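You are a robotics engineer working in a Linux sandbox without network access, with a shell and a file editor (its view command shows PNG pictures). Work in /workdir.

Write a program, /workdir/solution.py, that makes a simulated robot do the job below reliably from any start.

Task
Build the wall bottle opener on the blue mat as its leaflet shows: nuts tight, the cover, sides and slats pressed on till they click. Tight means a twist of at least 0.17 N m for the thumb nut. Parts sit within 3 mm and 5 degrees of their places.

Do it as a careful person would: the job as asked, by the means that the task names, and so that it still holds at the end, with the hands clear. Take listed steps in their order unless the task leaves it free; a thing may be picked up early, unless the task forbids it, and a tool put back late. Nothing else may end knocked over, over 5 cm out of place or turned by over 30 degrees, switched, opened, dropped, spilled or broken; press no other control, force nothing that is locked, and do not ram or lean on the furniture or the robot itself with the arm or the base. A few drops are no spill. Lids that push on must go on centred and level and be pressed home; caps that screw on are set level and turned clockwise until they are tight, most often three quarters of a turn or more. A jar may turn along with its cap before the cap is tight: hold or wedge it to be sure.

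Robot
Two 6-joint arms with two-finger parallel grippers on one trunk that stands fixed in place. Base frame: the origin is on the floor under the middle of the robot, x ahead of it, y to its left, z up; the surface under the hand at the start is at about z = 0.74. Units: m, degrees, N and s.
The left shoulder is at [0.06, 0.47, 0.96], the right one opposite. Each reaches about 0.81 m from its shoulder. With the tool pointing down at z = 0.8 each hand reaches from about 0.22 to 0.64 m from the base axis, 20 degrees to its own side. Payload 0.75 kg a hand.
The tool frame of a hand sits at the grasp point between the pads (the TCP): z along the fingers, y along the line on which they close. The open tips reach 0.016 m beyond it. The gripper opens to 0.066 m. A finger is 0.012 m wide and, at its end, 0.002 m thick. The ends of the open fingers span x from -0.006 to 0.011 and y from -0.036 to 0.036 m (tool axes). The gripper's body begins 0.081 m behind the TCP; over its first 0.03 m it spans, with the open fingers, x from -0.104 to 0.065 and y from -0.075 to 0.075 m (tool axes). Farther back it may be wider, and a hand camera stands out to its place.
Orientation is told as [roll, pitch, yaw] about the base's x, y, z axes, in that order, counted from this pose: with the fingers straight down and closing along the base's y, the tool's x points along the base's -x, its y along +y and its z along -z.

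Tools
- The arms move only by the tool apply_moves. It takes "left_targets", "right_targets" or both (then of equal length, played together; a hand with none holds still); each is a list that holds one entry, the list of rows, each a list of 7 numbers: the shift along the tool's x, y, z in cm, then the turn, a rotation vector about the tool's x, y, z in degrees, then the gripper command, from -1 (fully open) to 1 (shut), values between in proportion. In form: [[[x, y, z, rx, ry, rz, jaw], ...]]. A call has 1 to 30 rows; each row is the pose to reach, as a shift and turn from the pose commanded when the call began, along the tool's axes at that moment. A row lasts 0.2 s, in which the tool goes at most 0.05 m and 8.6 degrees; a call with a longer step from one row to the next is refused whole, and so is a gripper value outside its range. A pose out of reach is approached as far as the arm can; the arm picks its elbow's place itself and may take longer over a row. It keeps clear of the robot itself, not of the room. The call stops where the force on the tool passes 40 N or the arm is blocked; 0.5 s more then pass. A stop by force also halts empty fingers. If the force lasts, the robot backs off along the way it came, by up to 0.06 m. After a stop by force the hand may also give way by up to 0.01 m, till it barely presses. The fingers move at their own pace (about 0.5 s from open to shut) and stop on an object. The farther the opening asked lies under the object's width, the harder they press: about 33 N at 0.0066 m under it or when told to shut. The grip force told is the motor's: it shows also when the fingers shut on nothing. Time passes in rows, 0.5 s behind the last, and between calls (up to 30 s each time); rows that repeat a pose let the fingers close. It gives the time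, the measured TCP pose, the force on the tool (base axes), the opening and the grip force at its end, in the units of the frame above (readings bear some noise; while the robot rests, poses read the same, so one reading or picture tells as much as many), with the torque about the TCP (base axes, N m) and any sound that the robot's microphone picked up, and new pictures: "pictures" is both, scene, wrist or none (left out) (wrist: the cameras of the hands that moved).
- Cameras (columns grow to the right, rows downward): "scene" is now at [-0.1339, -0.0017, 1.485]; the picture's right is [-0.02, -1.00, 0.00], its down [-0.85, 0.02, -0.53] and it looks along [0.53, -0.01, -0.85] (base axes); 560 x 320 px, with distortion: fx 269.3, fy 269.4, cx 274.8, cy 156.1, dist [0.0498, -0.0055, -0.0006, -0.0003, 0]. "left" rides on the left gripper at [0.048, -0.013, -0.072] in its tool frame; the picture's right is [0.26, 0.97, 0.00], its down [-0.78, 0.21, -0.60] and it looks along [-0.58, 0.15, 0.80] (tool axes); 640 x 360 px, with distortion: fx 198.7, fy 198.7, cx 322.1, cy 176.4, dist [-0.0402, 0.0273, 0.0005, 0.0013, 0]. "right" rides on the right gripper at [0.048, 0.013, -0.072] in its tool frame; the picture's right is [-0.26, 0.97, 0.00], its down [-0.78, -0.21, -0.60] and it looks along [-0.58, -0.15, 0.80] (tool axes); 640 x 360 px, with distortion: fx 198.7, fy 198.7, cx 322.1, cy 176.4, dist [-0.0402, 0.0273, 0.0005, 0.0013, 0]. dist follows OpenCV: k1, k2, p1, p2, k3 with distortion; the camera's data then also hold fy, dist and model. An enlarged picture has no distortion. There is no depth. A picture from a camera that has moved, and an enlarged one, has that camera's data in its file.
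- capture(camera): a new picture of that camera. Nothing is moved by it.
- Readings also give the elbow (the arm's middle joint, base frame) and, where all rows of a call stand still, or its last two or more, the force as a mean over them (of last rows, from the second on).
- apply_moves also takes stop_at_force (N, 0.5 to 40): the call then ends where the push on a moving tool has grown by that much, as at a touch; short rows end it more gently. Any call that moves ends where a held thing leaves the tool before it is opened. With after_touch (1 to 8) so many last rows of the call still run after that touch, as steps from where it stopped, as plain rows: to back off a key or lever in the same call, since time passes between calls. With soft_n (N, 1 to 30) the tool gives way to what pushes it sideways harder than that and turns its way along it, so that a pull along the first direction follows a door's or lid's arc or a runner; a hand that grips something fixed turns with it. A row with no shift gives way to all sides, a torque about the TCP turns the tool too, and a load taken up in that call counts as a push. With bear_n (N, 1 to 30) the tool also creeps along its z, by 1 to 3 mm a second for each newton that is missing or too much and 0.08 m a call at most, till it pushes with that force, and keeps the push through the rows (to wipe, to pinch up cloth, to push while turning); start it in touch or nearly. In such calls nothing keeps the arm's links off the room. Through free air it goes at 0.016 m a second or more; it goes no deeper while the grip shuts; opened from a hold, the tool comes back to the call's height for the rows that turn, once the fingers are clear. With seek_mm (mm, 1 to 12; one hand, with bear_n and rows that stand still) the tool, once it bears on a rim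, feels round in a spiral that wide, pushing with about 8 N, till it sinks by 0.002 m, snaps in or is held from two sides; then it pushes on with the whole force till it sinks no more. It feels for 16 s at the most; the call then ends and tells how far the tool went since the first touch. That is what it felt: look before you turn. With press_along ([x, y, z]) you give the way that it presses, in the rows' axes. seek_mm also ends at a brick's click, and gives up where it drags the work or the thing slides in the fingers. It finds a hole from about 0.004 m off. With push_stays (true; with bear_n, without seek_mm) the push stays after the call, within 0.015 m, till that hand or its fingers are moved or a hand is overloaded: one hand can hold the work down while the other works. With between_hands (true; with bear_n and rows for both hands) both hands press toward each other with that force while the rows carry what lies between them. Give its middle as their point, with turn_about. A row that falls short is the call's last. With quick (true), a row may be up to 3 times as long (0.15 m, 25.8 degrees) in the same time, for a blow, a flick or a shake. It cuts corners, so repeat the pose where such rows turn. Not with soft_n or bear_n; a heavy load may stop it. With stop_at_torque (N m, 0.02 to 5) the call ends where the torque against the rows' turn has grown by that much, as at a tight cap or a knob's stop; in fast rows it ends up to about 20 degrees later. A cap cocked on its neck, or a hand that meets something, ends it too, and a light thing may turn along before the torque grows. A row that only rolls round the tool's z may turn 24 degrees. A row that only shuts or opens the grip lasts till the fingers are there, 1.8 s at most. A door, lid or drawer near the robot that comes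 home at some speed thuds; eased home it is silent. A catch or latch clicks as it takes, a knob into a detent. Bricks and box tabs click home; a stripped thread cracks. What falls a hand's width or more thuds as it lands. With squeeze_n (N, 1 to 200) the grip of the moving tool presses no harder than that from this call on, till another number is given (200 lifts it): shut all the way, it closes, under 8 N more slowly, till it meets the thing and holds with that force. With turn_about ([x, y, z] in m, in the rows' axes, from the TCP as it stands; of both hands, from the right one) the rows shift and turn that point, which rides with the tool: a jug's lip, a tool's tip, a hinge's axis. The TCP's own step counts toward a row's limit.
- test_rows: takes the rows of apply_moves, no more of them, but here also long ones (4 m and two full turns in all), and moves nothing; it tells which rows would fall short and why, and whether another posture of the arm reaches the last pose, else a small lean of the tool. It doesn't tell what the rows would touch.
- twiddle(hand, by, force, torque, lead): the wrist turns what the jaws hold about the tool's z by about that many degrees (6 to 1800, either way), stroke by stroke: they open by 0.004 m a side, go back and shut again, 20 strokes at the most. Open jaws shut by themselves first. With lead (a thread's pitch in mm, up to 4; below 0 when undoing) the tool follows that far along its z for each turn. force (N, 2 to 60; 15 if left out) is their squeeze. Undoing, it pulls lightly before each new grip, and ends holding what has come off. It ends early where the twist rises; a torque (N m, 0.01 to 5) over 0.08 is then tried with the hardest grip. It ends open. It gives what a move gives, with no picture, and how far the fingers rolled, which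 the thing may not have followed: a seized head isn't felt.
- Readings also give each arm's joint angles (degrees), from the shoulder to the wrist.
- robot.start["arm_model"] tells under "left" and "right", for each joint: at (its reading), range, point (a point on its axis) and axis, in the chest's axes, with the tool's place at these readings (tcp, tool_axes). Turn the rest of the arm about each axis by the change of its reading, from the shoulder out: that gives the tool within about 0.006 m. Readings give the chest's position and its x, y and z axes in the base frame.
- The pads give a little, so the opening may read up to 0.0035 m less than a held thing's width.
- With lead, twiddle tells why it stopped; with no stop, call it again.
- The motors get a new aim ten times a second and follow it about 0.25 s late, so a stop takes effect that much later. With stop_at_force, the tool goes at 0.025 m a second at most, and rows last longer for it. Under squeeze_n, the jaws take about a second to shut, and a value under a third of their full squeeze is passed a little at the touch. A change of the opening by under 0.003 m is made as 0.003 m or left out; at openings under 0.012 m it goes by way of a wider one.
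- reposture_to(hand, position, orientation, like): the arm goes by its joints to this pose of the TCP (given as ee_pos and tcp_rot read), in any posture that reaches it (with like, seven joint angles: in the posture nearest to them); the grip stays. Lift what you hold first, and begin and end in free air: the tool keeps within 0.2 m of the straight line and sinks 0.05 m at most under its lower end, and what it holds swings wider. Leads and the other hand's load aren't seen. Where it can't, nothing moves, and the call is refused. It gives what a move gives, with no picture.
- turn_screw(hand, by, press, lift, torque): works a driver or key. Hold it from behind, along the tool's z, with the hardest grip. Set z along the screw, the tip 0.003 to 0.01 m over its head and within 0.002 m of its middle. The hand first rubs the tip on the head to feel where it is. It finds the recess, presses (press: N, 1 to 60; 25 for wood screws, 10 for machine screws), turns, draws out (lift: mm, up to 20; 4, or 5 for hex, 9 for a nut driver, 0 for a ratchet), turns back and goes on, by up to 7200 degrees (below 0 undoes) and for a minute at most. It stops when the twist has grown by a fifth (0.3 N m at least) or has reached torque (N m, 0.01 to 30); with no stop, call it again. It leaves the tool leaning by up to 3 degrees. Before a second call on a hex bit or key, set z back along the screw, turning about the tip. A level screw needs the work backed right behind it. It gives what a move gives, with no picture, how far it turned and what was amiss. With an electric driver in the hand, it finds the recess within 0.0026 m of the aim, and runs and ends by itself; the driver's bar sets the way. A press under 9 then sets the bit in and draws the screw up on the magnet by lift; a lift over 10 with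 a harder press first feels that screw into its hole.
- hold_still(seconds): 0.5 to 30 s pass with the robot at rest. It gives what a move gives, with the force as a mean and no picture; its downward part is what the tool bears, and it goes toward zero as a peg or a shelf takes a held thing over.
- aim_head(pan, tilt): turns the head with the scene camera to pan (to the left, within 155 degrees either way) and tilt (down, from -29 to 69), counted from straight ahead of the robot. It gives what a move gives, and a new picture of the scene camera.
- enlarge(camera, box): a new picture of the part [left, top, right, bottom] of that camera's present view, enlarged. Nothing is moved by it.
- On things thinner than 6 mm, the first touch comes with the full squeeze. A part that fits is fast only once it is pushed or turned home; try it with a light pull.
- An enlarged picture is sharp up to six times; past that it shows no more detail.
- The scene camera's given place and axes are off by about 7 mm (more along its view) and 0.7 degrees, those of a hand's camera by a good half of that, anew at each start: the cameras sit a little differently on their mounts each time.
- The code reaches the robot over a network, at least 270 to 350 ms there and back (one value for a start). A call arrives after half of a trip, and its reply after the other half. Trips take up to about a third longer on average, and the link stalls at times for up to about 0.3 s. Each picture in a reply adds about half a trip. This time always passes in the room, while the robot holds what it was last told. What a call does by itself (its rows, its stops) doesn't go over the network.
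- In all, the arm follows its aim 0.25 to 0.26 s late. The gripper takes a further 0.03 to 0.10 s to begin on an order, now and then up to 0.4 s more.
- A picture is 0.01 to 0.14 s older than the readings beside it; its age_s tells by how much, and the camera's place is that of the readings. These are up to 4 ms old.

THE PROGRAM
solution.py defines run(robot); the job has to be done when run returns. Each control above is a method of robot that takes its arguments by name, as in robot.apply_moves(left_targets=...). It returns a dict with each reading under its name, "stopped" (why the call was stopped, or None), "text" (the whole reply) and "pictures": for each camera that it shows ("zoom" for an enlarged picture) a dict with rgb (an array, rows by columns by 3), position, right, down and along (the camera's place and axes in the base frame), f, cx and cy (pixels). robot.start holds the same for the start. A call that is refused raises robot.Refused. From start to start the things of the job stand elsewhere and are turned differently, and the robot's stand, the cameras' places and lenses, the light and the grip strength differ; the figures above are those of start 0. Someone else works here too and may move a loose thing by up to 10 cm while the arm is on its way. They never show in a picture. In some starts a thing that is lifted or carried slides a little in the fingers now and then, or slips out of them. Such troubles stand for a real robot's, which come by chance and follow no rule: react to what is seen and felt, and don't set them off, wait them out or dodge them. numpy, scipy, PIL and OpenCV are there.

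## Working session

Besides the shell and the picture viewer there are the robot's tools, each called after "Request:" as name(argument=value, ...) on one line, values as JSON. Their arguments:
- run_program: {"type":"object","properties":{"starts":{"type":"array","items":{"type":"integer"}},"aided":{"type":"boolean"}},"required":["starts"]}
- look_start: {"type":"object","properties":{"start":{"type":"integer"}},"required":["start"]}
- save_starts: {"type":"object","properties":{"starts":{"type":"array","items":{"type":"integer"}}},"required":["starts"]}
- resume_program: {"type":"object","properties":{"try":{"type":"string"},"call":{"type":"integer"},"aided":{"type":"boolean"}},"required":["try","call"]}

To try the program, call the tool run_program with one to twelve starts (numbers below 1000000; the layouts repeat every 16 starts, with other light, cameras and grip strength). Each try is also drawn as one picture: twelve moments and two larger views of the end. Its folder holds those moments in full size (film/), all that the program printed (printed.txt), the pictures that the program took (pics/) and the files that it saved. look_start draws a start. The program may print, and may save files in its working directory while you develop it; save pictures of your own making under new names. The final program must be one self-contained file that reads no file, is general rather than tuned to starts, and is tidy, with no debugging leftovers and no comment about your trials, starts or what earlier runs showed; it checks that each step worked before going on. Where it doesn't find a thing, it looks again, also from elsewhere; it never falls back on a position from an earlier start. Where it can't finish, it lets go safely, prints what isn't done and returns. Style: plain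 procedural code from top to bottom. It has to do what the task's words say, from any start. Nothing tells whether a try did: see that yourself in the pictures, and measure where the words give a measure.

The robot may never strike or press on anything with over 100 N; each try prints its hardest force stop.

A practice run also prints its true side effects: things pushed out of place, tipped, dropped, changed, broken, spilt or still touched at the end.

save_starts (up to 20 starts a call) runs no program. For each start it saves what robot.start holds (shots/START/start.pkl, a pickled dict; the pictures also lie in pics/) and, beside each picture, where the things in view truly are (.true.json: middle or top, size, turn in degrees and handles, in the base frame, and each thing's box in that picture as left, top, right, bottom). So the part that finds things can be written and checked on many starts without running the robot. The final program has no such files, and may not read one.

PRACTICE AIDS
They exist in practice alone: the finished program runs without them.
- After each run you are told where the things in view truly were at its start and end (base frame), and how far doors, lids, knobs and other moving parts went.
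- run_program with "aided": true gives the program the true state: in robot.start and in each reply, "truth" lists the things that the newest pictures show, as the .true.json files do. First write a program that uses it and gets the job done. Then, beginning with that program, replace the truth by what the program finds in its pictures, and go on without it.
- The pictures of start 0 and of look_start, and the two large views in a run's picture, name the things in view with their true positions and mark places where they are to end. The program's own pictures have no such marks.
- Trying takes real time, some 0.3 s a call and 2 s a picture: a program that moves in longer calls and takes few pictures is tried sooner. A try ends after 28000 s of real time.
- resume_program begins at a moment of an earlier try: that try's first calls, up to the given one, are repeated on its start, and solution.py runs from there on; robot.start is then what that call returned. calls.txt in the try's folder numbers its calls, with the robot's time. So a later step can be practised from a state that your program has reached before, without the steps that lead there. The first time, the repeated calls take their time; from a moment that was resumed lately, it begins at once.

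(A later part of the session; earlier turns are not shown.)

```bash
cd /workdir; cat src/d_arms.py; sed -n 1,330p src/g_skills.py
```

```text
# ---------------------------------------------------------------- the arms

DOWN = np.diag([-1.0, 1.0, -1.0])
FLANGE = about(1, np.pi / 2)
SHOULDERS = {'left': np.array([0.06, 0.47, 0.96]), 'right': np.array([0.06, -0.47, 0.96])}
UPPER_ARM, FOREARM, HAND = np.array([0.05955, 0, 0.3]), 0.3, 0.19974
FULL_OPENING = 0.066
TIP = np.array([0, 0, 0.013])
JOINT_RANGE = np.array([(-170, -40, 24, -168, 10, -170), (170, 68, 160, 168, 120, 170)]) * DEG
# How far each joint's command leads its reading when it turns backward and forward.
PLAY = np.array([(-0.3, -2.0, -1.1, -0.15, -0.25, -0.3), (0.33, -0.55, -0.15, 0.25, 0.15, 0.3)]) * DEG
STIFFNESS = np.array([100, 230, 265, 67, 70, 20])
# An arm's errors: joint offsets, sag, the shoulder's place, and a lasting and a passing twist of the tool.
ERROR_SIZES = np.r_[np.array([1.5, 1.5, 1.5, 2.5, 2, 1.5, 0.4, 0.4, 0.6]) * DEG, 0.018, 0.013, 0.004,
                    [0.005] * 3, [0.6 * DEG] * 3, [0.0012] * 3, [0.25 * DEG] * 3]


def arm_at(hand, joints):
    """The tool's pose and the elbow's place at these joint angles."""
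    waist, shoulder, elbow, roll, pitch, twist = np.moveaxis(joints, -1, 0)
    fore = about(2, waist) @ about(1, shoulder + elbow - np.pi / 2)
    last = fore @ about(0, roll) @ about(1, pitch) @ about(0, twist)
    middle = SHOULDERS[hand] + about(2, waist) @ about(1, shoulder) @ UPPER_ARM
    return pose(last @ FLANGE, middle + FOREARM * fore[..., 0] + HAND * last[..., 0]), middle


def joints_at(hand, tool):
    x, y, z = np.moveaxis(tool[..., :3, 3] - HAND * tool[..., :3, 2] - SHOULDERS[hand], -1, 0)
    upper, span = size(UPPER_ARM), np.sqrt(x * x + y * y + z * z)
    waist, slope = np.arctan2(y, x), np.arctan2(np.hypot(x, y), z)
    rise, drop = [np.arccos(np.clip((a * a + span ** 2 - b * b) / (2 * a * span), -1, 1)) for a, b in ((upper, FOREARM), (FOREARM, upper))]
    shoulder = slope - rise - np.arctan2(UPPER_ARM[0], UPPER_ARM[2])
    wrist = about(1, np.pi / 2 - slope - drop) @ about(2, -waist) @ tool[..., :3, :3] @ FLANGE.T
    return np.stack([waist, shoulder, slope + drop - shoulder, np.arctan2(wrist[..., 1, 0], -wrist[..., 2, 0]),
                     np.arccos(np.clip(wrist[..., 0, 0], -1, 1)), np.arctan2(wrist[..., 0, 1], wrist[..., 0, 2])], -1)


def joint_errors(joints, error):
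    _, shoulder, elbow, roll, pitch, _ = np.moveaxis(joints, -1, 0)
    fore = shoulder + elbow
    levers = np.stack([np.sin(shoulder) + np.sin(fore) - 1.5, np.sin(fore) - 0.9, np.sin(fore + pitch * np.cos(roll)) / 2], -1)
    return error[:6] + (2 * levers * error[6:9]) @ np.eye(6)[[1, 2, 4]]


def tool_error(error):
    return twisted(np.eye(4), error[12:18] + error[18:])


def true_tool(arm, joints, error):
    """Where the tool that carries the camera truly is at these readings."""
    return pose(place=error[9:12]) @ arm_at(arm['hand'], joints + joint_errors(joints, error))[0] @ tool_error(error)


def grip_pose(arm):
    return true_tool(arm, arm['joints'], arm['error']) @ arm['fingers']


def joints_for(arm, grip):
    """The readings at which the fingers truly have this pose."""
    error = arm['error']
    true = joints_at(arm['hand'], pose(place=-error[9:12]) @ grip @ invert(tool_error(error) @ arm['fingers']))
    joints = true
    for _ in range(3):
        joints = true - joint_errors(joints, error)
    return joints


def joint_margin(joints):
    return np.minimum(joints - JOINT_RANGE[0], JOINT_RANGE[1] - joints).min(-1)


def read_pose(reply, hand):
    turn = Rotation.from_euler('xyz', reply[hand + '_tcp_rot'], degrees=True).as_matrix()
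    return pose(turn @ DOWN, reply[hand + '_ee_pos'])


def make_arm(robot, hand):
    tool, camera = read_pose(robot.start, hand), picture_of(robot.start['pictures'][hand])
    return {'robot': robot, 'hand': hand, 'aim': tool, 'joints': joints_at(hand, tool), 'seen at': joints_at(hand, tool),
            'angles': robot.start[hand + '_joint angles'], 'opening': FULL_OPENING, 'gap': FULL_OPENING, 'play': PLAY.copy(),
            'error': np.zeros(24), 'doubt': np.diag(ERROR_SIZES ** 2), 'camera': camera, 'mount': invert(tool) @ camera['pose'],
            'fingers': np.eye(4), 'held': None, 'clicked': False, 'adrift': False}


def note(arm, reply):
    hand = arm['hand']
    arm.update(joints=joints_at(hand, read_pose(reply, hand)), gap=reply[hand + '_finger_gap'], angles=reply[hand + '_joint angles'])
    arm['clicked'] |= 'snap' in str(reply.get('heard'))
    if reply['stopped'] or any('out of reach' in key for key in reply):
        arm['aim'] = arm_at(hand, arm['joints'] + PLAY.mean(0))[0]
        arm.update(target=arm['joints'], adrift=True)
    return reply


def send(arm, aims, **options):
    """Runs the rows that lead through these commanded poses."""
    jaw = float(np.clip(1 - 2 * arm['opening'] / FULL_OPENING, -1, 1))
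    steps = invert(arm['aim']) @ np.array(aims)
    turns = Rotation.from_matrix(steps[:, :3, :3]).as_rotvec(degrees=True)
    rows = np.column_stack([steps[:, :3, 3] * 100, turns, np.full(len(steps), jaw)]).tolist()
    reply = arm['robot'].apply_moves(**{arm['hand'] + '_targets': [rows]}, **options)
    arm['aim'] = aims[-1]
    return note(arm, reply)


def between(start, end, step, turn=6 * DEG):
    """Poses along the straight way from start to end, without the start."""
    twist = difference(start, end)
    count = int(max(size(twist[:3]) / step, size(twist[3:]) / turn)) + 1
    return [twisted(start, twist * (k + 1) / count) for k in range(count)]


def follow(arm, path, free=True, **options):
    """Moves through a list of joint readings, with each joint's command leading by its play.

    In free air the play is measured anew on the way. Returns the last reply.
    """
    if free and arm['adrift']:
        regain_aim(arm)
    before = arm['joints'] if free else arm['target']
    travel = np.diff([before, *path], axis=0)
    share = np.clip(0.5 + travel * len(path) / (0.2 * DEG), 0, 1)
    aims, last = [], arm['aim']
    for goal in arm_at(arm['hand'], np.array(path) + arm['play'][0] + share * np.diff(arm['play'], axis=0))[0]:
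        aims += between(last, goal, 0.045, (20 if options.get('quick') else 8.4) * DEG)
        last = goal
    arm['target'] = path[-1]
    count = 10 if options.get('quick') else 21
    for first in range(0, len(aims), count):
        reply = send(arm, aims[first:first + count], **options)
        if reply['stopped']:
            return reply
    if free:
        lead = joints_at(arm['hand'], arm['aim']) - arm['joints']
        turned = np.abs(arm['joints'] - before) > 0.2 * DEG
        excess = lead - arm['play'][0] - share[-1] * (arm['play'][1] - arm['play'][0])
        arm['play'] = np.clip(arm['play'] + 0.25 * turned * excess, PLAY - 0.6 * DEG, PLAY + 0.6 * DEG)
    return reply


def move(arm, goal, step=0.005):
    """Takes the fingers straight to this pose."""
    return follow(arm, joints_for(arm, np.array(between(grip_pose(arm), goal, step))))


def bear(arm, goal, force, rows=4, pull=(0, 0)):
    """Leads the fingers to this pose while they push down on what they touch, and pull it along the table."""
    joints = joints_for(arm, goal)
    tips = placed(arm_at(arm['hand'], joints + 1e-5 * np.eye(7, 6))[0], TIP[None])[:, 0]
    target = joints + (tips[:6] - tips[6]) / 1e-5 @ (*pull, -force) / STIFFNESS
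    return follow(arm, np.linspace(arm['target'], target, rows + 1)[1:], free=False)


def set_opening(arm, opening, **options):
    arm['opening'] = opening
    return send(arm, [arm['aim']] * 2, **options)


def reposture(arm, joints):
    """Goes to these readings by the robot's own way, after which its commanded pose is known."""
    aim = arm_at(arm['hand'], joints + arm['play'].mean(0))[0]
    angles = Rotation.from_matrix(aim[:3, :3] @ DOWN).as_euler('xyz', degrees=True)
    reply = arm['robot'].reposture_to(hand=arm['hand'], position=aim[:3, 3].tolist(), orientation=angles.tolist(),
                                      like=list(arm['angles']))
    arm.update(aim=aim, target=joints, adrift=False)
    return note(arm, reply)


def regain_aim(arm):
    """Sets the commanded pose, which a stop leaves unknown, to where the arm stands. If refused, it stays unknown."""
    with contextlib.suppress(arm['robot'].Refused):
        reposture(arm, arm['joints'])


def age_errors(arm):
    """Forgets the passing part of the arm's error as far as it has moved since its last picture."""
    kept = 0.97 * np.exp(-size((arm['joints'] - arm['seen at']) * (1, 1, 1, 0.4, 0.4, 0.3)) / (25 * DEG))
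    scale = np.r_[np.ones(18), np.full(6, kept)]
    arm['error'] = arm['error'] * scale
    arm['doubt'] = arm['doubt'] * np.outer(scale, scale) + np.diag((1 - scale ** 2) * ERROR_SIZES ** 2)
    arm['seen at'] = arm['joints']


def tool_mover(arm, members, extra):
    """What rides on the tool, with the doubt that the arm's errors leave, and an extra share of their first doubt."""
    tool = true_tool(arm, arm['joints'], arm['error'])
    slopes = np.column_stack([difference(tool, true_tool(arm, arm['joints'], arm['error'] + 1e-5 * unit)) for unit in np.eye(24)]) / 1e-5
    prior = arm['doubt'] + np.diag((extra * ERROR_SIZES) ** 2)
    return dict(mover(members, np.linalg.cholesky(slopes @ prior @ slopes.T), tool[:3, 3]), slopes=slopes, prior=prior)


def learn_errors(arm, group):
    """Takes over what a fit has shown about the tool's pose."""
    gain = group['prior'] @ group['slopes'].T @ np.linalg.inv(group['twists']).T
    arm['error'] = arm['error'] + gain @ group['moved']
    arm['doubt'] = group['prior'] - gain @ (np.eye(6) - group['doubt']) @ gain.T


# ---------------------------------------------------------------- getting about and keeping track

HOMES = {'left': pose(DOWN, (0.25, 0.42, 1.05)), 'right': pose(DOWN, (0.25, -0.42, 1.05))}
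KINDS = ('side', 'side', 'bottom', 'plinth', 'opener', 'slat', 'slat', 'cover', 'nut', 'nut', 'slug')
# Views for a hand's camera: the fingertips' place from the mat's middle, turn and lean. These are the
# left hand's; the right hand's are their mirror images.
FIRST_VIEWS = [((-0.14, 0.1, 0.17), 0, 0), ((-0.12, 0.08, 0.1), -50, 25), ((-0.1, 0.05, 0.09), -100, 30)]
MORE_VIEWS = [((-0.2, 0.05, 0.13), -90, 25), ((-0.03, 0.12, 0.12), 0, 30), ((-0.04, 0.16, 0.14), 40, 30), ((-0.2, 0.16, 0.15), 20, 0)]


def travel_to(job, arm, joints):
    path = plan_way(job, arm, joints)
    if path is None and joint_margin(joints_for(arm, raised(grip_pose(arm), 0.03))) > 0:
        move(arm, raised(grip_pose(arm), 0.03))
        path = plan_way(job, arm, joints)
    return path is not None and not follow(arm, path)['stopped']


def go_home(job, arm):
    home = joints_at(arm['hand'], HOMES[arm['hand']])
    return np.abs(arm['joints'] - home).max() < 4 * DEG or travel_to(job, arm, home)


def travel(job, arm, goal):
    """Takes the fingers to a pose in free air, after the other arm has made room."""
    return all(go_home(job, other) for other in job['arms'] if other is not arm) and travel_to(job, arm, joints_for(arm, goal))


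def go_to_view(job, arm, view):
    """Takes the hand to a view, or as near to it as the arm reaches with ease."""
    (x, y, z), turn, lean = view
    side = 1 if arm['hand'] == 'left' else -1
    for back, aside in ((0, 0), (0.02, 0.04), (0.04, 0.08), (0.06, 0.12), (0.08, 0.16)):
        goal = hand_pose(carry(job['bench']['pose'], np.array([x - back, (y + aside) * side, z])), turn * side * DEG, lean * DEG)
        if reach_costs(arm, goal) + room_costs(arm, goal[None], FULL_OPENING, things(job))[0] < 3:
            return travel(job, arm, goal)
    return False


def missing(job):
    kinds = list(KINDS)
    for part in job['parts']:
        kinds.remove(part['kind'])
    return kinds


def find_missing(job, picture, screens=(), fallen=False):
    """Looks for each part whose place isn't known; for one that may have fallen, also tipped or propped up."""
    least = 0.56 if fallen and screens else 0.47
    for kind in missing(job):
        found = [search(job, picture, kind, [*things(job), *screens], tipped, propped, 0.68 if propped else least)
                 for tipped, propped in ((0, 0), *FALLS[kind] * fallen)]
        part = max(filter(None, found), key=lambda body: body['merit'] + 0.05 * (body is found[0]), default=None)
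        if part is not None:
            job['parts'].append(dict(part, state='loose', askew=UNCHECKED if fallen else 0.1 * DEG))


def look_for_parts(job, arm, fallen=False):
    picture = look(job, arm)
    if picture is not None:
        find_missing(job, picture, [fingers_of(arm)], fallen)


def look_round(job, views, fallen=False):
    """Looks for the missing parts with the hands' cameras."""
    for arm, view in itertools.product(job['arms'], views):
        if missing(job) and go_to_view(job, arm, view):
            look_for_parts(job, arm, fallen)


def stands_there(job, picture, part):
    trial = dict(part)
    fine_fit([picture], [trial], things(job, part), [mover([trial], spread(0.002, 0.0005, 0, DEG))])
    return trial['seen'] <= 12 or merit_of(job, picture, trial, things(job, part)) > 0.3


def follow_board(job, picture):
    """Brings the board, with what is built on it, up to the picture; if it has left its place, it is looked for all round."""
    board, built = job['board'], assembly(job)

    def fit_from(frame):
        trial = [dict(body, pose=frame @ invert(board['pose']) @ body['pose']) for body in built]
        group = mover(trial, spread(0.006, 0, 0, 1.5 * DEG))
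        rough_fit(picture, trial, [], group)
        return fine_fit([picture], trial, things(job, *built), [group])[0], trial
    fits = [fit_from(board['pose'])]
    if fits[0][0] < 0.6 and (found := search(job, picture, 'board', [], least=0.3)):
        found = refit(picture, found, BOARD_SHIFTS)['pose']
        turn = yaw_of(found) + np.pi * (found[:3, 0] @ board['pose'][:3, 0] < 0)
        fits.append(fit_from(flat(*found[:2, 3], board['pose'][2, 3], turn)))
    match, fitted = max(fits, key=lambda fit: fit[0])
    for body, new in zip(built, fitted if match > 0.4 else built):
        body['pose'] = new['pose']
    board['stirred'] = True


def survey(job, lost=None):
    """Checks from above that all is where it was, and finds anew what isn't, first of all the lost part."""
    job['parts'] = [part for part in job['parts'] if part is not lost]
    for arm in job['arms']:
        go_home(job, arm)
    picture = overview(job, carry(job['bench']['pose'], grid(*AREA, 0.04).reshape(-1, 3)))
    follow_board(job, picture)
    find_missing(job, picture, fallen=True)
    job['parts'] = [part for part in job['parts'] if part['state'] != 'loose' or stands_there(job, picture, part)]
    find_missing(job, picture, fallen=True)
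    look_round(job, FIRST_VIEWS + MORE_VIEWS, fallen=True)


def get_ready(job):
    """Finds the board and the parts, and lets each arm learn its errors. Returns whether the board was found."""
    for arm in job['arms']:
        reposture(arm, joints_at(arm['hand'], HOMES[arm['hand']]))
    for pan, tilt in ((3, 50), (-6, 56), (10, 44)):
        job['robot'].aim_head(pan=pan, tilt=tilt)
        picture = overview(job, np.array([(x, y, TABLE) for x in (0.23, 0.74) for y in (-0.34, 0.44)]))
        given = picture['pose']
        if find_bench(job, picture):
            break
    else:
        return False
    job['scene fix'] = picture['pose'] @ invert(given)
    job['board'].update(stirred=False, start=job['board']['pose'])
    find_missing(job, picture)
    for arm, view in itertools.product(job['arms'], FIRST_VIEWS):
        if go_to_view(job, arm, view):
            if np.array_equal(arm['fingers'], np.eye(4)):
                measure_fingers(arm)
            look_for_parts(job, arm)
    look_round(job, MORE_VIEWS)
    return True


# ---------------------------------------------------------------- picking up and putting down

def squared(grip, kind):
    """The part's pose in the tool's frame once the fingers have squared it and drawn it to their middle."""
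    axes = grip[:3, :3]
    faces = np.cross(axes[:, 2], np.cross((0, 1, 0), axes[:, 2])) if kind in ROUND else axes[:, np.abs(axes[1]).argmax()]
    turn = rotation(np.cross(faces * np.sign(faces[1]), (0, 1, 0)) * (abs(faces[1]) > np.cos(15 * DEG)))
    grip = pose(turn, TIP - turn @ TIP) @ grip
    middle = SHAPES[kind]['middle'] if abs(axes[1, 2]) > 0.9 else KNOB
    return pose(place=(0, -carry(grip, middle)[1], 0)) @ grip


def holds(arm, width):
    return width - 0.0045 < arm['gap'] < width + 0.002


def let_go(arm):
    """Opens the fingers and lifts them clear."""
    set_opening(arm, min(FULL_OPENING, arm['gap'] + 0.01))
    arm['held'] = None
    move(arm, backed(grip_pose(arm), HOVER))


def take_hold(job, plan):
    """Looks at a thing from close by, and shuts the fingers on it. Returns whether they hold it."""
    arm, body = plan['arm'], plan['part']
    arm['opening'], expected = plan['opening'], body['pose']
    if not travel(job, arm, backed(body['pose'] @ plan['grasp'], HOVER)):
        return False
    if look(job, arm, body, body is not job['board']) is None:
        job['sought in vain'].append((body['kind'], middle_of(body)))
        return False
    corners = body['shape']['corners']
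    if np.abs(carry(expected, corners) - carry(body['pose'], corners)).max() > 0.006:
        plan['outdated'] = True
        return False
    goal = body['pose'] @ plan['grasp']
    for _ in range(3):
        move(arm, backed(goal, 0.012))
        move(arm, goal, 0.003)
        off = difference(goal, grip_pose(arm))
        if size(off[:2]) < 0.0025 and abs(off[2]) < 0.002:
            break
    if size(off[:3]) < 0.005:
        for opening in [*np.arange(plan['opening'], plan['width'] + 0.004, -0.012)[1:], 0]:
            set_opening(arm, opening)
        if holds(arm, plan['width']) or 'any hold' in plan and arm['gap'] > 0.008:
            return True
        set_opening(arm, plan['opening'])
    move(arm, backed(goal, HOVER))
    return False


def pick_up(job, plan):
    arm, part = plan['arm'], plan['part']
    if not take_hold(job, plan):
        return False
    part.update(state='held', grip=squared(invert(grip_pose(arm)) @ part['pose'], part['kind']), width=arm['gap'] + 0.001)
    part['came from'] = plan['goal'] if 'any hold' in plan else part['pose']
    arm.update(held=part, clicked=False)
    move(arm, backed(grip_pose(arm), HOVER))
    return holds(arm, part['width'])


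def seen_well(job, arm):
    """Looks, twice if need be, till the picture agrees with what is known of the board and the held part."""
    return any(look(job, arm) is not None for _ in range(2))


def carry_to(job, arm, goal):
    """Carries the held part to this pose. Returns whether it is still held, and seen well there."""
    part = arm['held']
    return travel(job, arm, goal @ invert(part['grip'])) and holds(arm, part['width']) and seen_well(job, arm)


def put_down(job, arm, rest):
    """Sets the held part down at a free place. Returns whether it is seen there afterwards."""
    part = arm['held']
    if not carry_to(job, arm, raised(rest, HOVER)):
        return False
    if clearance(arm, (rest @ invert(part['grip']))[None], part['width'], things(job))[1][0] < 0:
        return False
    move(arm, raised(rest, 0.01) @ invert(part['grip']))
    move(arm, rest @ invert(part['grip']), 0.002)
    if (grip_pose(arm) @ part['grip'])[2, 3] > rest[2, 3] + 0.0015:
        bear(arm, rest @ invert(part['grip']), 2)
    if (grip_pose(arm) @ part['grip'])[2, 3] > rest[2, 3] + 0.005:
        job['blocked rests'].append(rest[:3, 3])
        move(arm, raised(grip_pose(arm), 0.02))
        return False
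    part.update(state='loose', pose=rest, askew=CHECKED)
    let_go(arm)
    return look(job, arm, part) is not None


def free_hand(job, arm):
    """Empties a hand: at a free place if it can, else just over what is under it. Returns whether the part's place is known."""
    part = arm['held']
    if holds(arm, part['width']):
        rest = best_rest(arm, part, [part['came from'], *rests(job, part)], things(job))
        if rest is not None and put_down(job, arm, rest):
            return True
    if arm['held'] is not None and holds(arm, part['width']):
        points = np.vstack([carry(part['grip'], part['shape']['corners']), *gripper_points(arm['hand'], arm['gap'])])
        way = flat(0, 0, 0) - np.arange(0, 0.2, 0.002)[:, None, None] * np.outer((0, 0, 1, 0), (0, 0, 0, 1))
        room = distance(placed(way @ grip_pose(arm), points), things(job)).min(1)
        move(arm, way[np.argmax(room < 0.003)] @ grip_pose(arm))
    if arm['held'] is not None:
        part['state'] = 'loose'
        let_go(arm)
    return False


def slide_board(job, plan):
    """Drags the board by a handle, with a pull that grows while it lags. Returns whether it is then seen near its goal."""
    arm, board = plan['arm'], job['board']
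    if not take_hold(job, plan):
        return False
    grasp = invert(board['pose']) @ grip_pose(arm)
    way = np.array(between(board['pose'], plan['goal'], 0.001, 0.2 * DEG)) @ grasp
    tips, pull, reached = placed(way, TIP[None])[:, 0, :2], np.zeros(2), 0
    for _ in range(14 + len(way) // 4):
        ahead = min(reached + 7, len(way) - 1)
        stopped = bear(arm, way[ahead], 3, 3, pull)['stopped']
        tip = carry(grip_pose(arm), TIP)[:2]
        pull, reached = pull + 280 * (tips[ahead] - tip), np.linalg.norm(tips - tip, axis=1).argmin()
        job['log']('pull', pull, reached, len(way), (tips[ahead] - tip) * 1e3)
        if stopped or size(tips[-1] - tip) < 0.0015 or size(pull) > 24 or not holds(arm, plan['width']):
            break
    ease(arm)
    frame = grip_pose(arm) @ invert(grasp)
    frame = flat(*frame[:2, 3], board['pose'][2, 3], yaw_of(frame))
    for body in assembly(job)[::-1]:
        body['pose'] = frame @ invert(board['pose']) @ body['pose']
    board['stirred'] = True
    let_go(arm)
    return look(job, arm, board, False) is not None and size(difference(board['pose'], plan['goal'])[:2]) < 0.012


def ease(arm):
    """Takes the load off an arm that is in touch."""
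    return follow(arm, np.linspace(arm['target'], arm['joints'], 4)[1:], free=False)


# ---------------------------------------------------------------- fitting the parts

# The height over its place at which a part meets its studs, ring, groove or pegs.
ENTRY = {'plinth': 0.029, 'opener': 0.019, 'nut': 0.014, 'slug': 0.008, 'cover': 0.008, 'bottom': 0.008, 'side': 0.0093, 'slat': 0.009}
CLICKING = ('cover', 'side', 'slat')
HALF_TONGUE = {'bottom': 0.036, 'side': 0.03}
# Where a fingertip can press on a part (mm).
TOPS = {'plinth': ((-25, 0, 10), (25, 0, 10)), 'opener': ((-34, 0, 5), (34, 0, 5)), 'slug': ((0, 0, 20),),
        'cover': ((0, 0, 26),), 'bottom': ((0, 0, 49),), 'side': ((0, 0, 52),), 'slat': ((0, 0, 10), (0, -30, 10), (0, 30, 10))}
TOUCH = 4
# The height over its place at which a nut meets the thread, and the twist at which a stroke ends.
THREAD, TIGHTENING = 0.006, 0.22
CLEAR_OF_NUT = 0.022


def held_at(job, part, offset):
    """The fingers' pose at which the held part has this pose in the frame of its place."""
    return job['board']['pose'] @ part['place'] @ offset @ invert(part['grip'])


def held_offset(job, arm):
    return invert(job['board']['pose'] @ arm['held']['place']) @ grip_pose(arm) @ arm['held']['grip']


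def outward(part):
    """Which way along its y a panel's place faces away from the board's middle."""
    return np.sign(part['place'][:2, 1] @ part['place'][:2, 3])


def stud_view(job, arm, over):
    """A pose for the held part near this one, at which the hand's camera sees much of the studs past it."""
    part, board = arm['held'], job['board']
    shifts = grid((-0.045, -0.045), (0.046, 0.046), 0.015).reshape(-1, 3)
    poses = board['pose'] @ pose(place=shifts) @ over
    grips = poses @ invert(part['grip'])
    costs = reach_costs(arm, grips) + room_costs(arm, grips, part['width'], things(job)) + CHANCE.uniform(0, 1, len(grips))
    fingers = fingers_of(arm)
    for number, (frame, grip) in enumerate(zip(poses, grips)):
        screens = [dict(part, pose=frame), dict(fingers, pose=grip), *assembly(job)[1:]]
        points = carry(invert(board['pose']), edge_samples(dict(arm['camera'], pose=grip @ arm['mount']), [board], screens)['point'])
        costs[number] += size(shifts[number]) / 0.03 - min(((points[:, 2] > 0.021) & (points[:, 0] < 0)).sum(), 28) / 4
    return poses[costs.argmin()]


def approach(job, arm):
    """Brings the held part over its place, after a look from where it doesn't hide that place."""
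    part, board = arm['held'], job['board']
    over = flat(0, 0.004 * outward(part), 0.05) if part['kind'] == 'side' else flat(0, 0, max(0.03, ENTRY[part['kind']] + 0.014))
    over = part['place'] @ over
    if not carry_to(job, arm, stud_view(job, arm, over) if part['kind'] in ('plinth', 'opener') else board['pose'] @ over):
        return False
    move(arm, board['pose'] @ over @ invert(part['grip']))
    return True
```

```bash
cd /workdir; ls runs/044_start128 | head -100 | tr '\n' ' '; echo; grep -n "" runs/044_start128/replies.txt | sed -n '30,110p' | cut -c1-260
```

```text
F001.pkl F002.pkl F003.pkl F004.pkl F005.pkl F006.pkl F007.pkl F008.pkl F009.pkl F010.pkl F011.pkl L001.jpg L001.pkl L002.jpg L002.pkl L003.jpg L003.pkl L004.jpg L004.pkl L005.jpg L005.pkl L006.jpg L006.pkl L007.jpg L007.pkl L008.jpg L008.pkl L009.jpg L009.pkl L010.jpg L010.pkl L011.jpg L011.pkl L012.jpg L012.pkl L013.jpg L013.pkl L014.jpg L014.pkl L015.jpg L015.pkl L016.jpg L016.pkl L017.jpg L017.pkl L018.jpg L018.pkl L019.jpg L019.pkl L020.jpg L020.pkl L021.jpg L021.pkl L022.jpg L022.pkl L023.jpg L023.pkl calls.txt film film.png log.txt moves.pkl pics printed.txt replies.txt s0_36.pkl s11_184.pkl s1_184.pkl solution.py v1_192.pkl v2_210.pkl v3_228.pkl 
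30:left_joint angles: [15.0, -31.7, 0.0, 120.2, -0.1, 90.6, 15.0]
31:left_elbow: [-0.043, 0.4981, 1.2471]
32:right_ee_pos: [0.2513, -0.4184, 1.0561]
33:right_tcp_rot: [0.3, -1.5, 0.1]
34:right_wrist_force: [4.8, 3.5, 4.3]
35:right_moment: [-0.03, -0.11, -0.14]
36:right_finger_gap: 0.0659
37:right_finger_force: 0.0
38:right_joint angles: [15.2, -31.7, 0.0, 119.9, -0.1, 90.2, 15.0]
39:right_elbow: [-0.043, -0.4982, 1.247]
40:chest position: [0.0002, -0.0001, 0.96]
41:chest axes: [[1.0, -0.0001, 0.0], [0.0001, 1.0, 0.0], [0.0, 0.0, 1.0]]
42:head pan, tilt: [-2.8, 48.6]
43:#3 aim_head {'pan': 3, 'tilt': 50}
44:clock: 5.0
45:left_ee_pos: [0.2497, 0.4196, 1.0546]
46:left_tcp_rot: [-0.1, -0.9, 0.0]
47:left_wrist_force: [4.6, -2.7, 3.4]
48:left_moment: [0.09, 0.08, 0.11]
49:left_finger_gap: 0.0659
50:left_finger_force: 0.1
51:left_joint angles: [15.0, -31.7, 0.0, 120.2, -0.1, 90.6, 15.0]
52:left_elbow: [-0.043, 0.4981, 1.2471]
53:right_ee_pos: [0.2509, -0.4188, 1.0558]
54:right_tcp_rot: [0.3, -1.5, 0.1]
55:right_wrist_force: [4.9, 2.6, 2.7]
56:right_moment: [-0.03, -0.13, -0.11]
57:right_finger_gap: 0.0659
58:right_finger_force: 0.1
59:right_joint angles: [15.1, -31.8, 0.0, 120.1, -0.1, 90.2, 14.9]
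60:right_elbow: [-0.0438, -0.4979, 1.2459]
61:chest position: [0.0002, -0.0001, 0.96]
62:chest axes: [[1.0, 0.0, 0.0], [0.0, 1.0, 0.0], [0.0, 0.0, 1.0]]
63:head pan, tilt: [3.0, 50.0]
64:#4 capture {'camera': 'scene'}
65:taken
66:#5 enlarge {'camera': 'scene', 'box': [140, 112, 280, 192]}
67:3.98 times; it has an f, cx and cy of its own
68:#6 enlarge {'camera': 'scene', 'box': [140, 152, 280, 232]}
69:3.99 times; it has an f, cx and cy of its own
70:#7 enlarge {'camera': 'scene', 'box': [256, 112, 396, 192]}
71:3.99 times; it has an f, cx and cy of its own
72:#8 enlarge {'camera': 'scene', 'box': [256, 152, 396, 232]}
73:3.99 times; it has an f, cx and cy of its own
74:#9 apply_moves {}
75:clock: 25.0
76:left_ee_pos: [0.3993, 0.1512, 0.9276]
77:left_tcp_rot: [-0.4, -0.2, -0.1]
78:left_wrist_force: [-8.1, 7.4, -1.3]
79:left_moment: [-0.06, 0.06, -0.03]
80:left_finger_gap: 0.0659
81:left_finger_force: 0.0
82:left_joint angles: [43.1, 23.9, 0.0, 82.1, 0.2, 73.6, 42.9]
83:left_elbow: [0.1881, 0.35, 1.2101]
84:right_ee_pos: [0.2494, -0.4197, 1.0544]
85:right_tcp_rot: [0.3, -1.2, 0.0]
86:right_wrist_force: [2.2, 1.9, 1.5]
87:right_moment: [0.0, -0.08, -0.09]
88:right_finger_gap: 0.0659
89:right_finger_force: 0.0
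90:right_joint angles: [14.9, -31.9, 0.0, 120.4, 0.0, 90.3, 14.8]
91:right_elbow: [-0.045, -0.4982, 1.2461]
92:left joints allow a turn about the tool's z of: [210.0, -130.0]
93:chest position: [0.0002, -0.0001, 0.96]
94:chest axes: [[1.0, 0.0, 0.0], [0.0, 1.0, 0.0], [0.0, 0.0, 1.0]]
95:head pan, tilt: [3.0, 50.0]
96:#10 apply_moves {}
97:clock: 26.5
98:left_ee_pos: [0.3995, 0.1511, 0.9277]
99:left_tcp_rot: [-0.4, -0.2, -0.1]
100:left_wrist_force: [-6.1, 6.1, -1.0]
101:left_mean force: [-6.99, 6.01, -0.84]
102:left_moment: [-0.05, 0.0, 0.05]
103:left_finger_gap: 0.0339
104:left_finger_force: 0.0
105:left_joint angles: [43.1, 23.9, 0.0, 82.1, 0.2, 73.6, 42.9]
106:left_elbow: [0.1881, 0.35, 1.2101]
107:right_ee_pos: [0.2494, -0.4197, 1.0543]
108:right_tcp_rot: [0.3, -1.2, 0.0]
109:right_wrist_force: [1.1, 1.7, 0.6]
110:right_mean force: [1.67, 1.76, 0.45]
```

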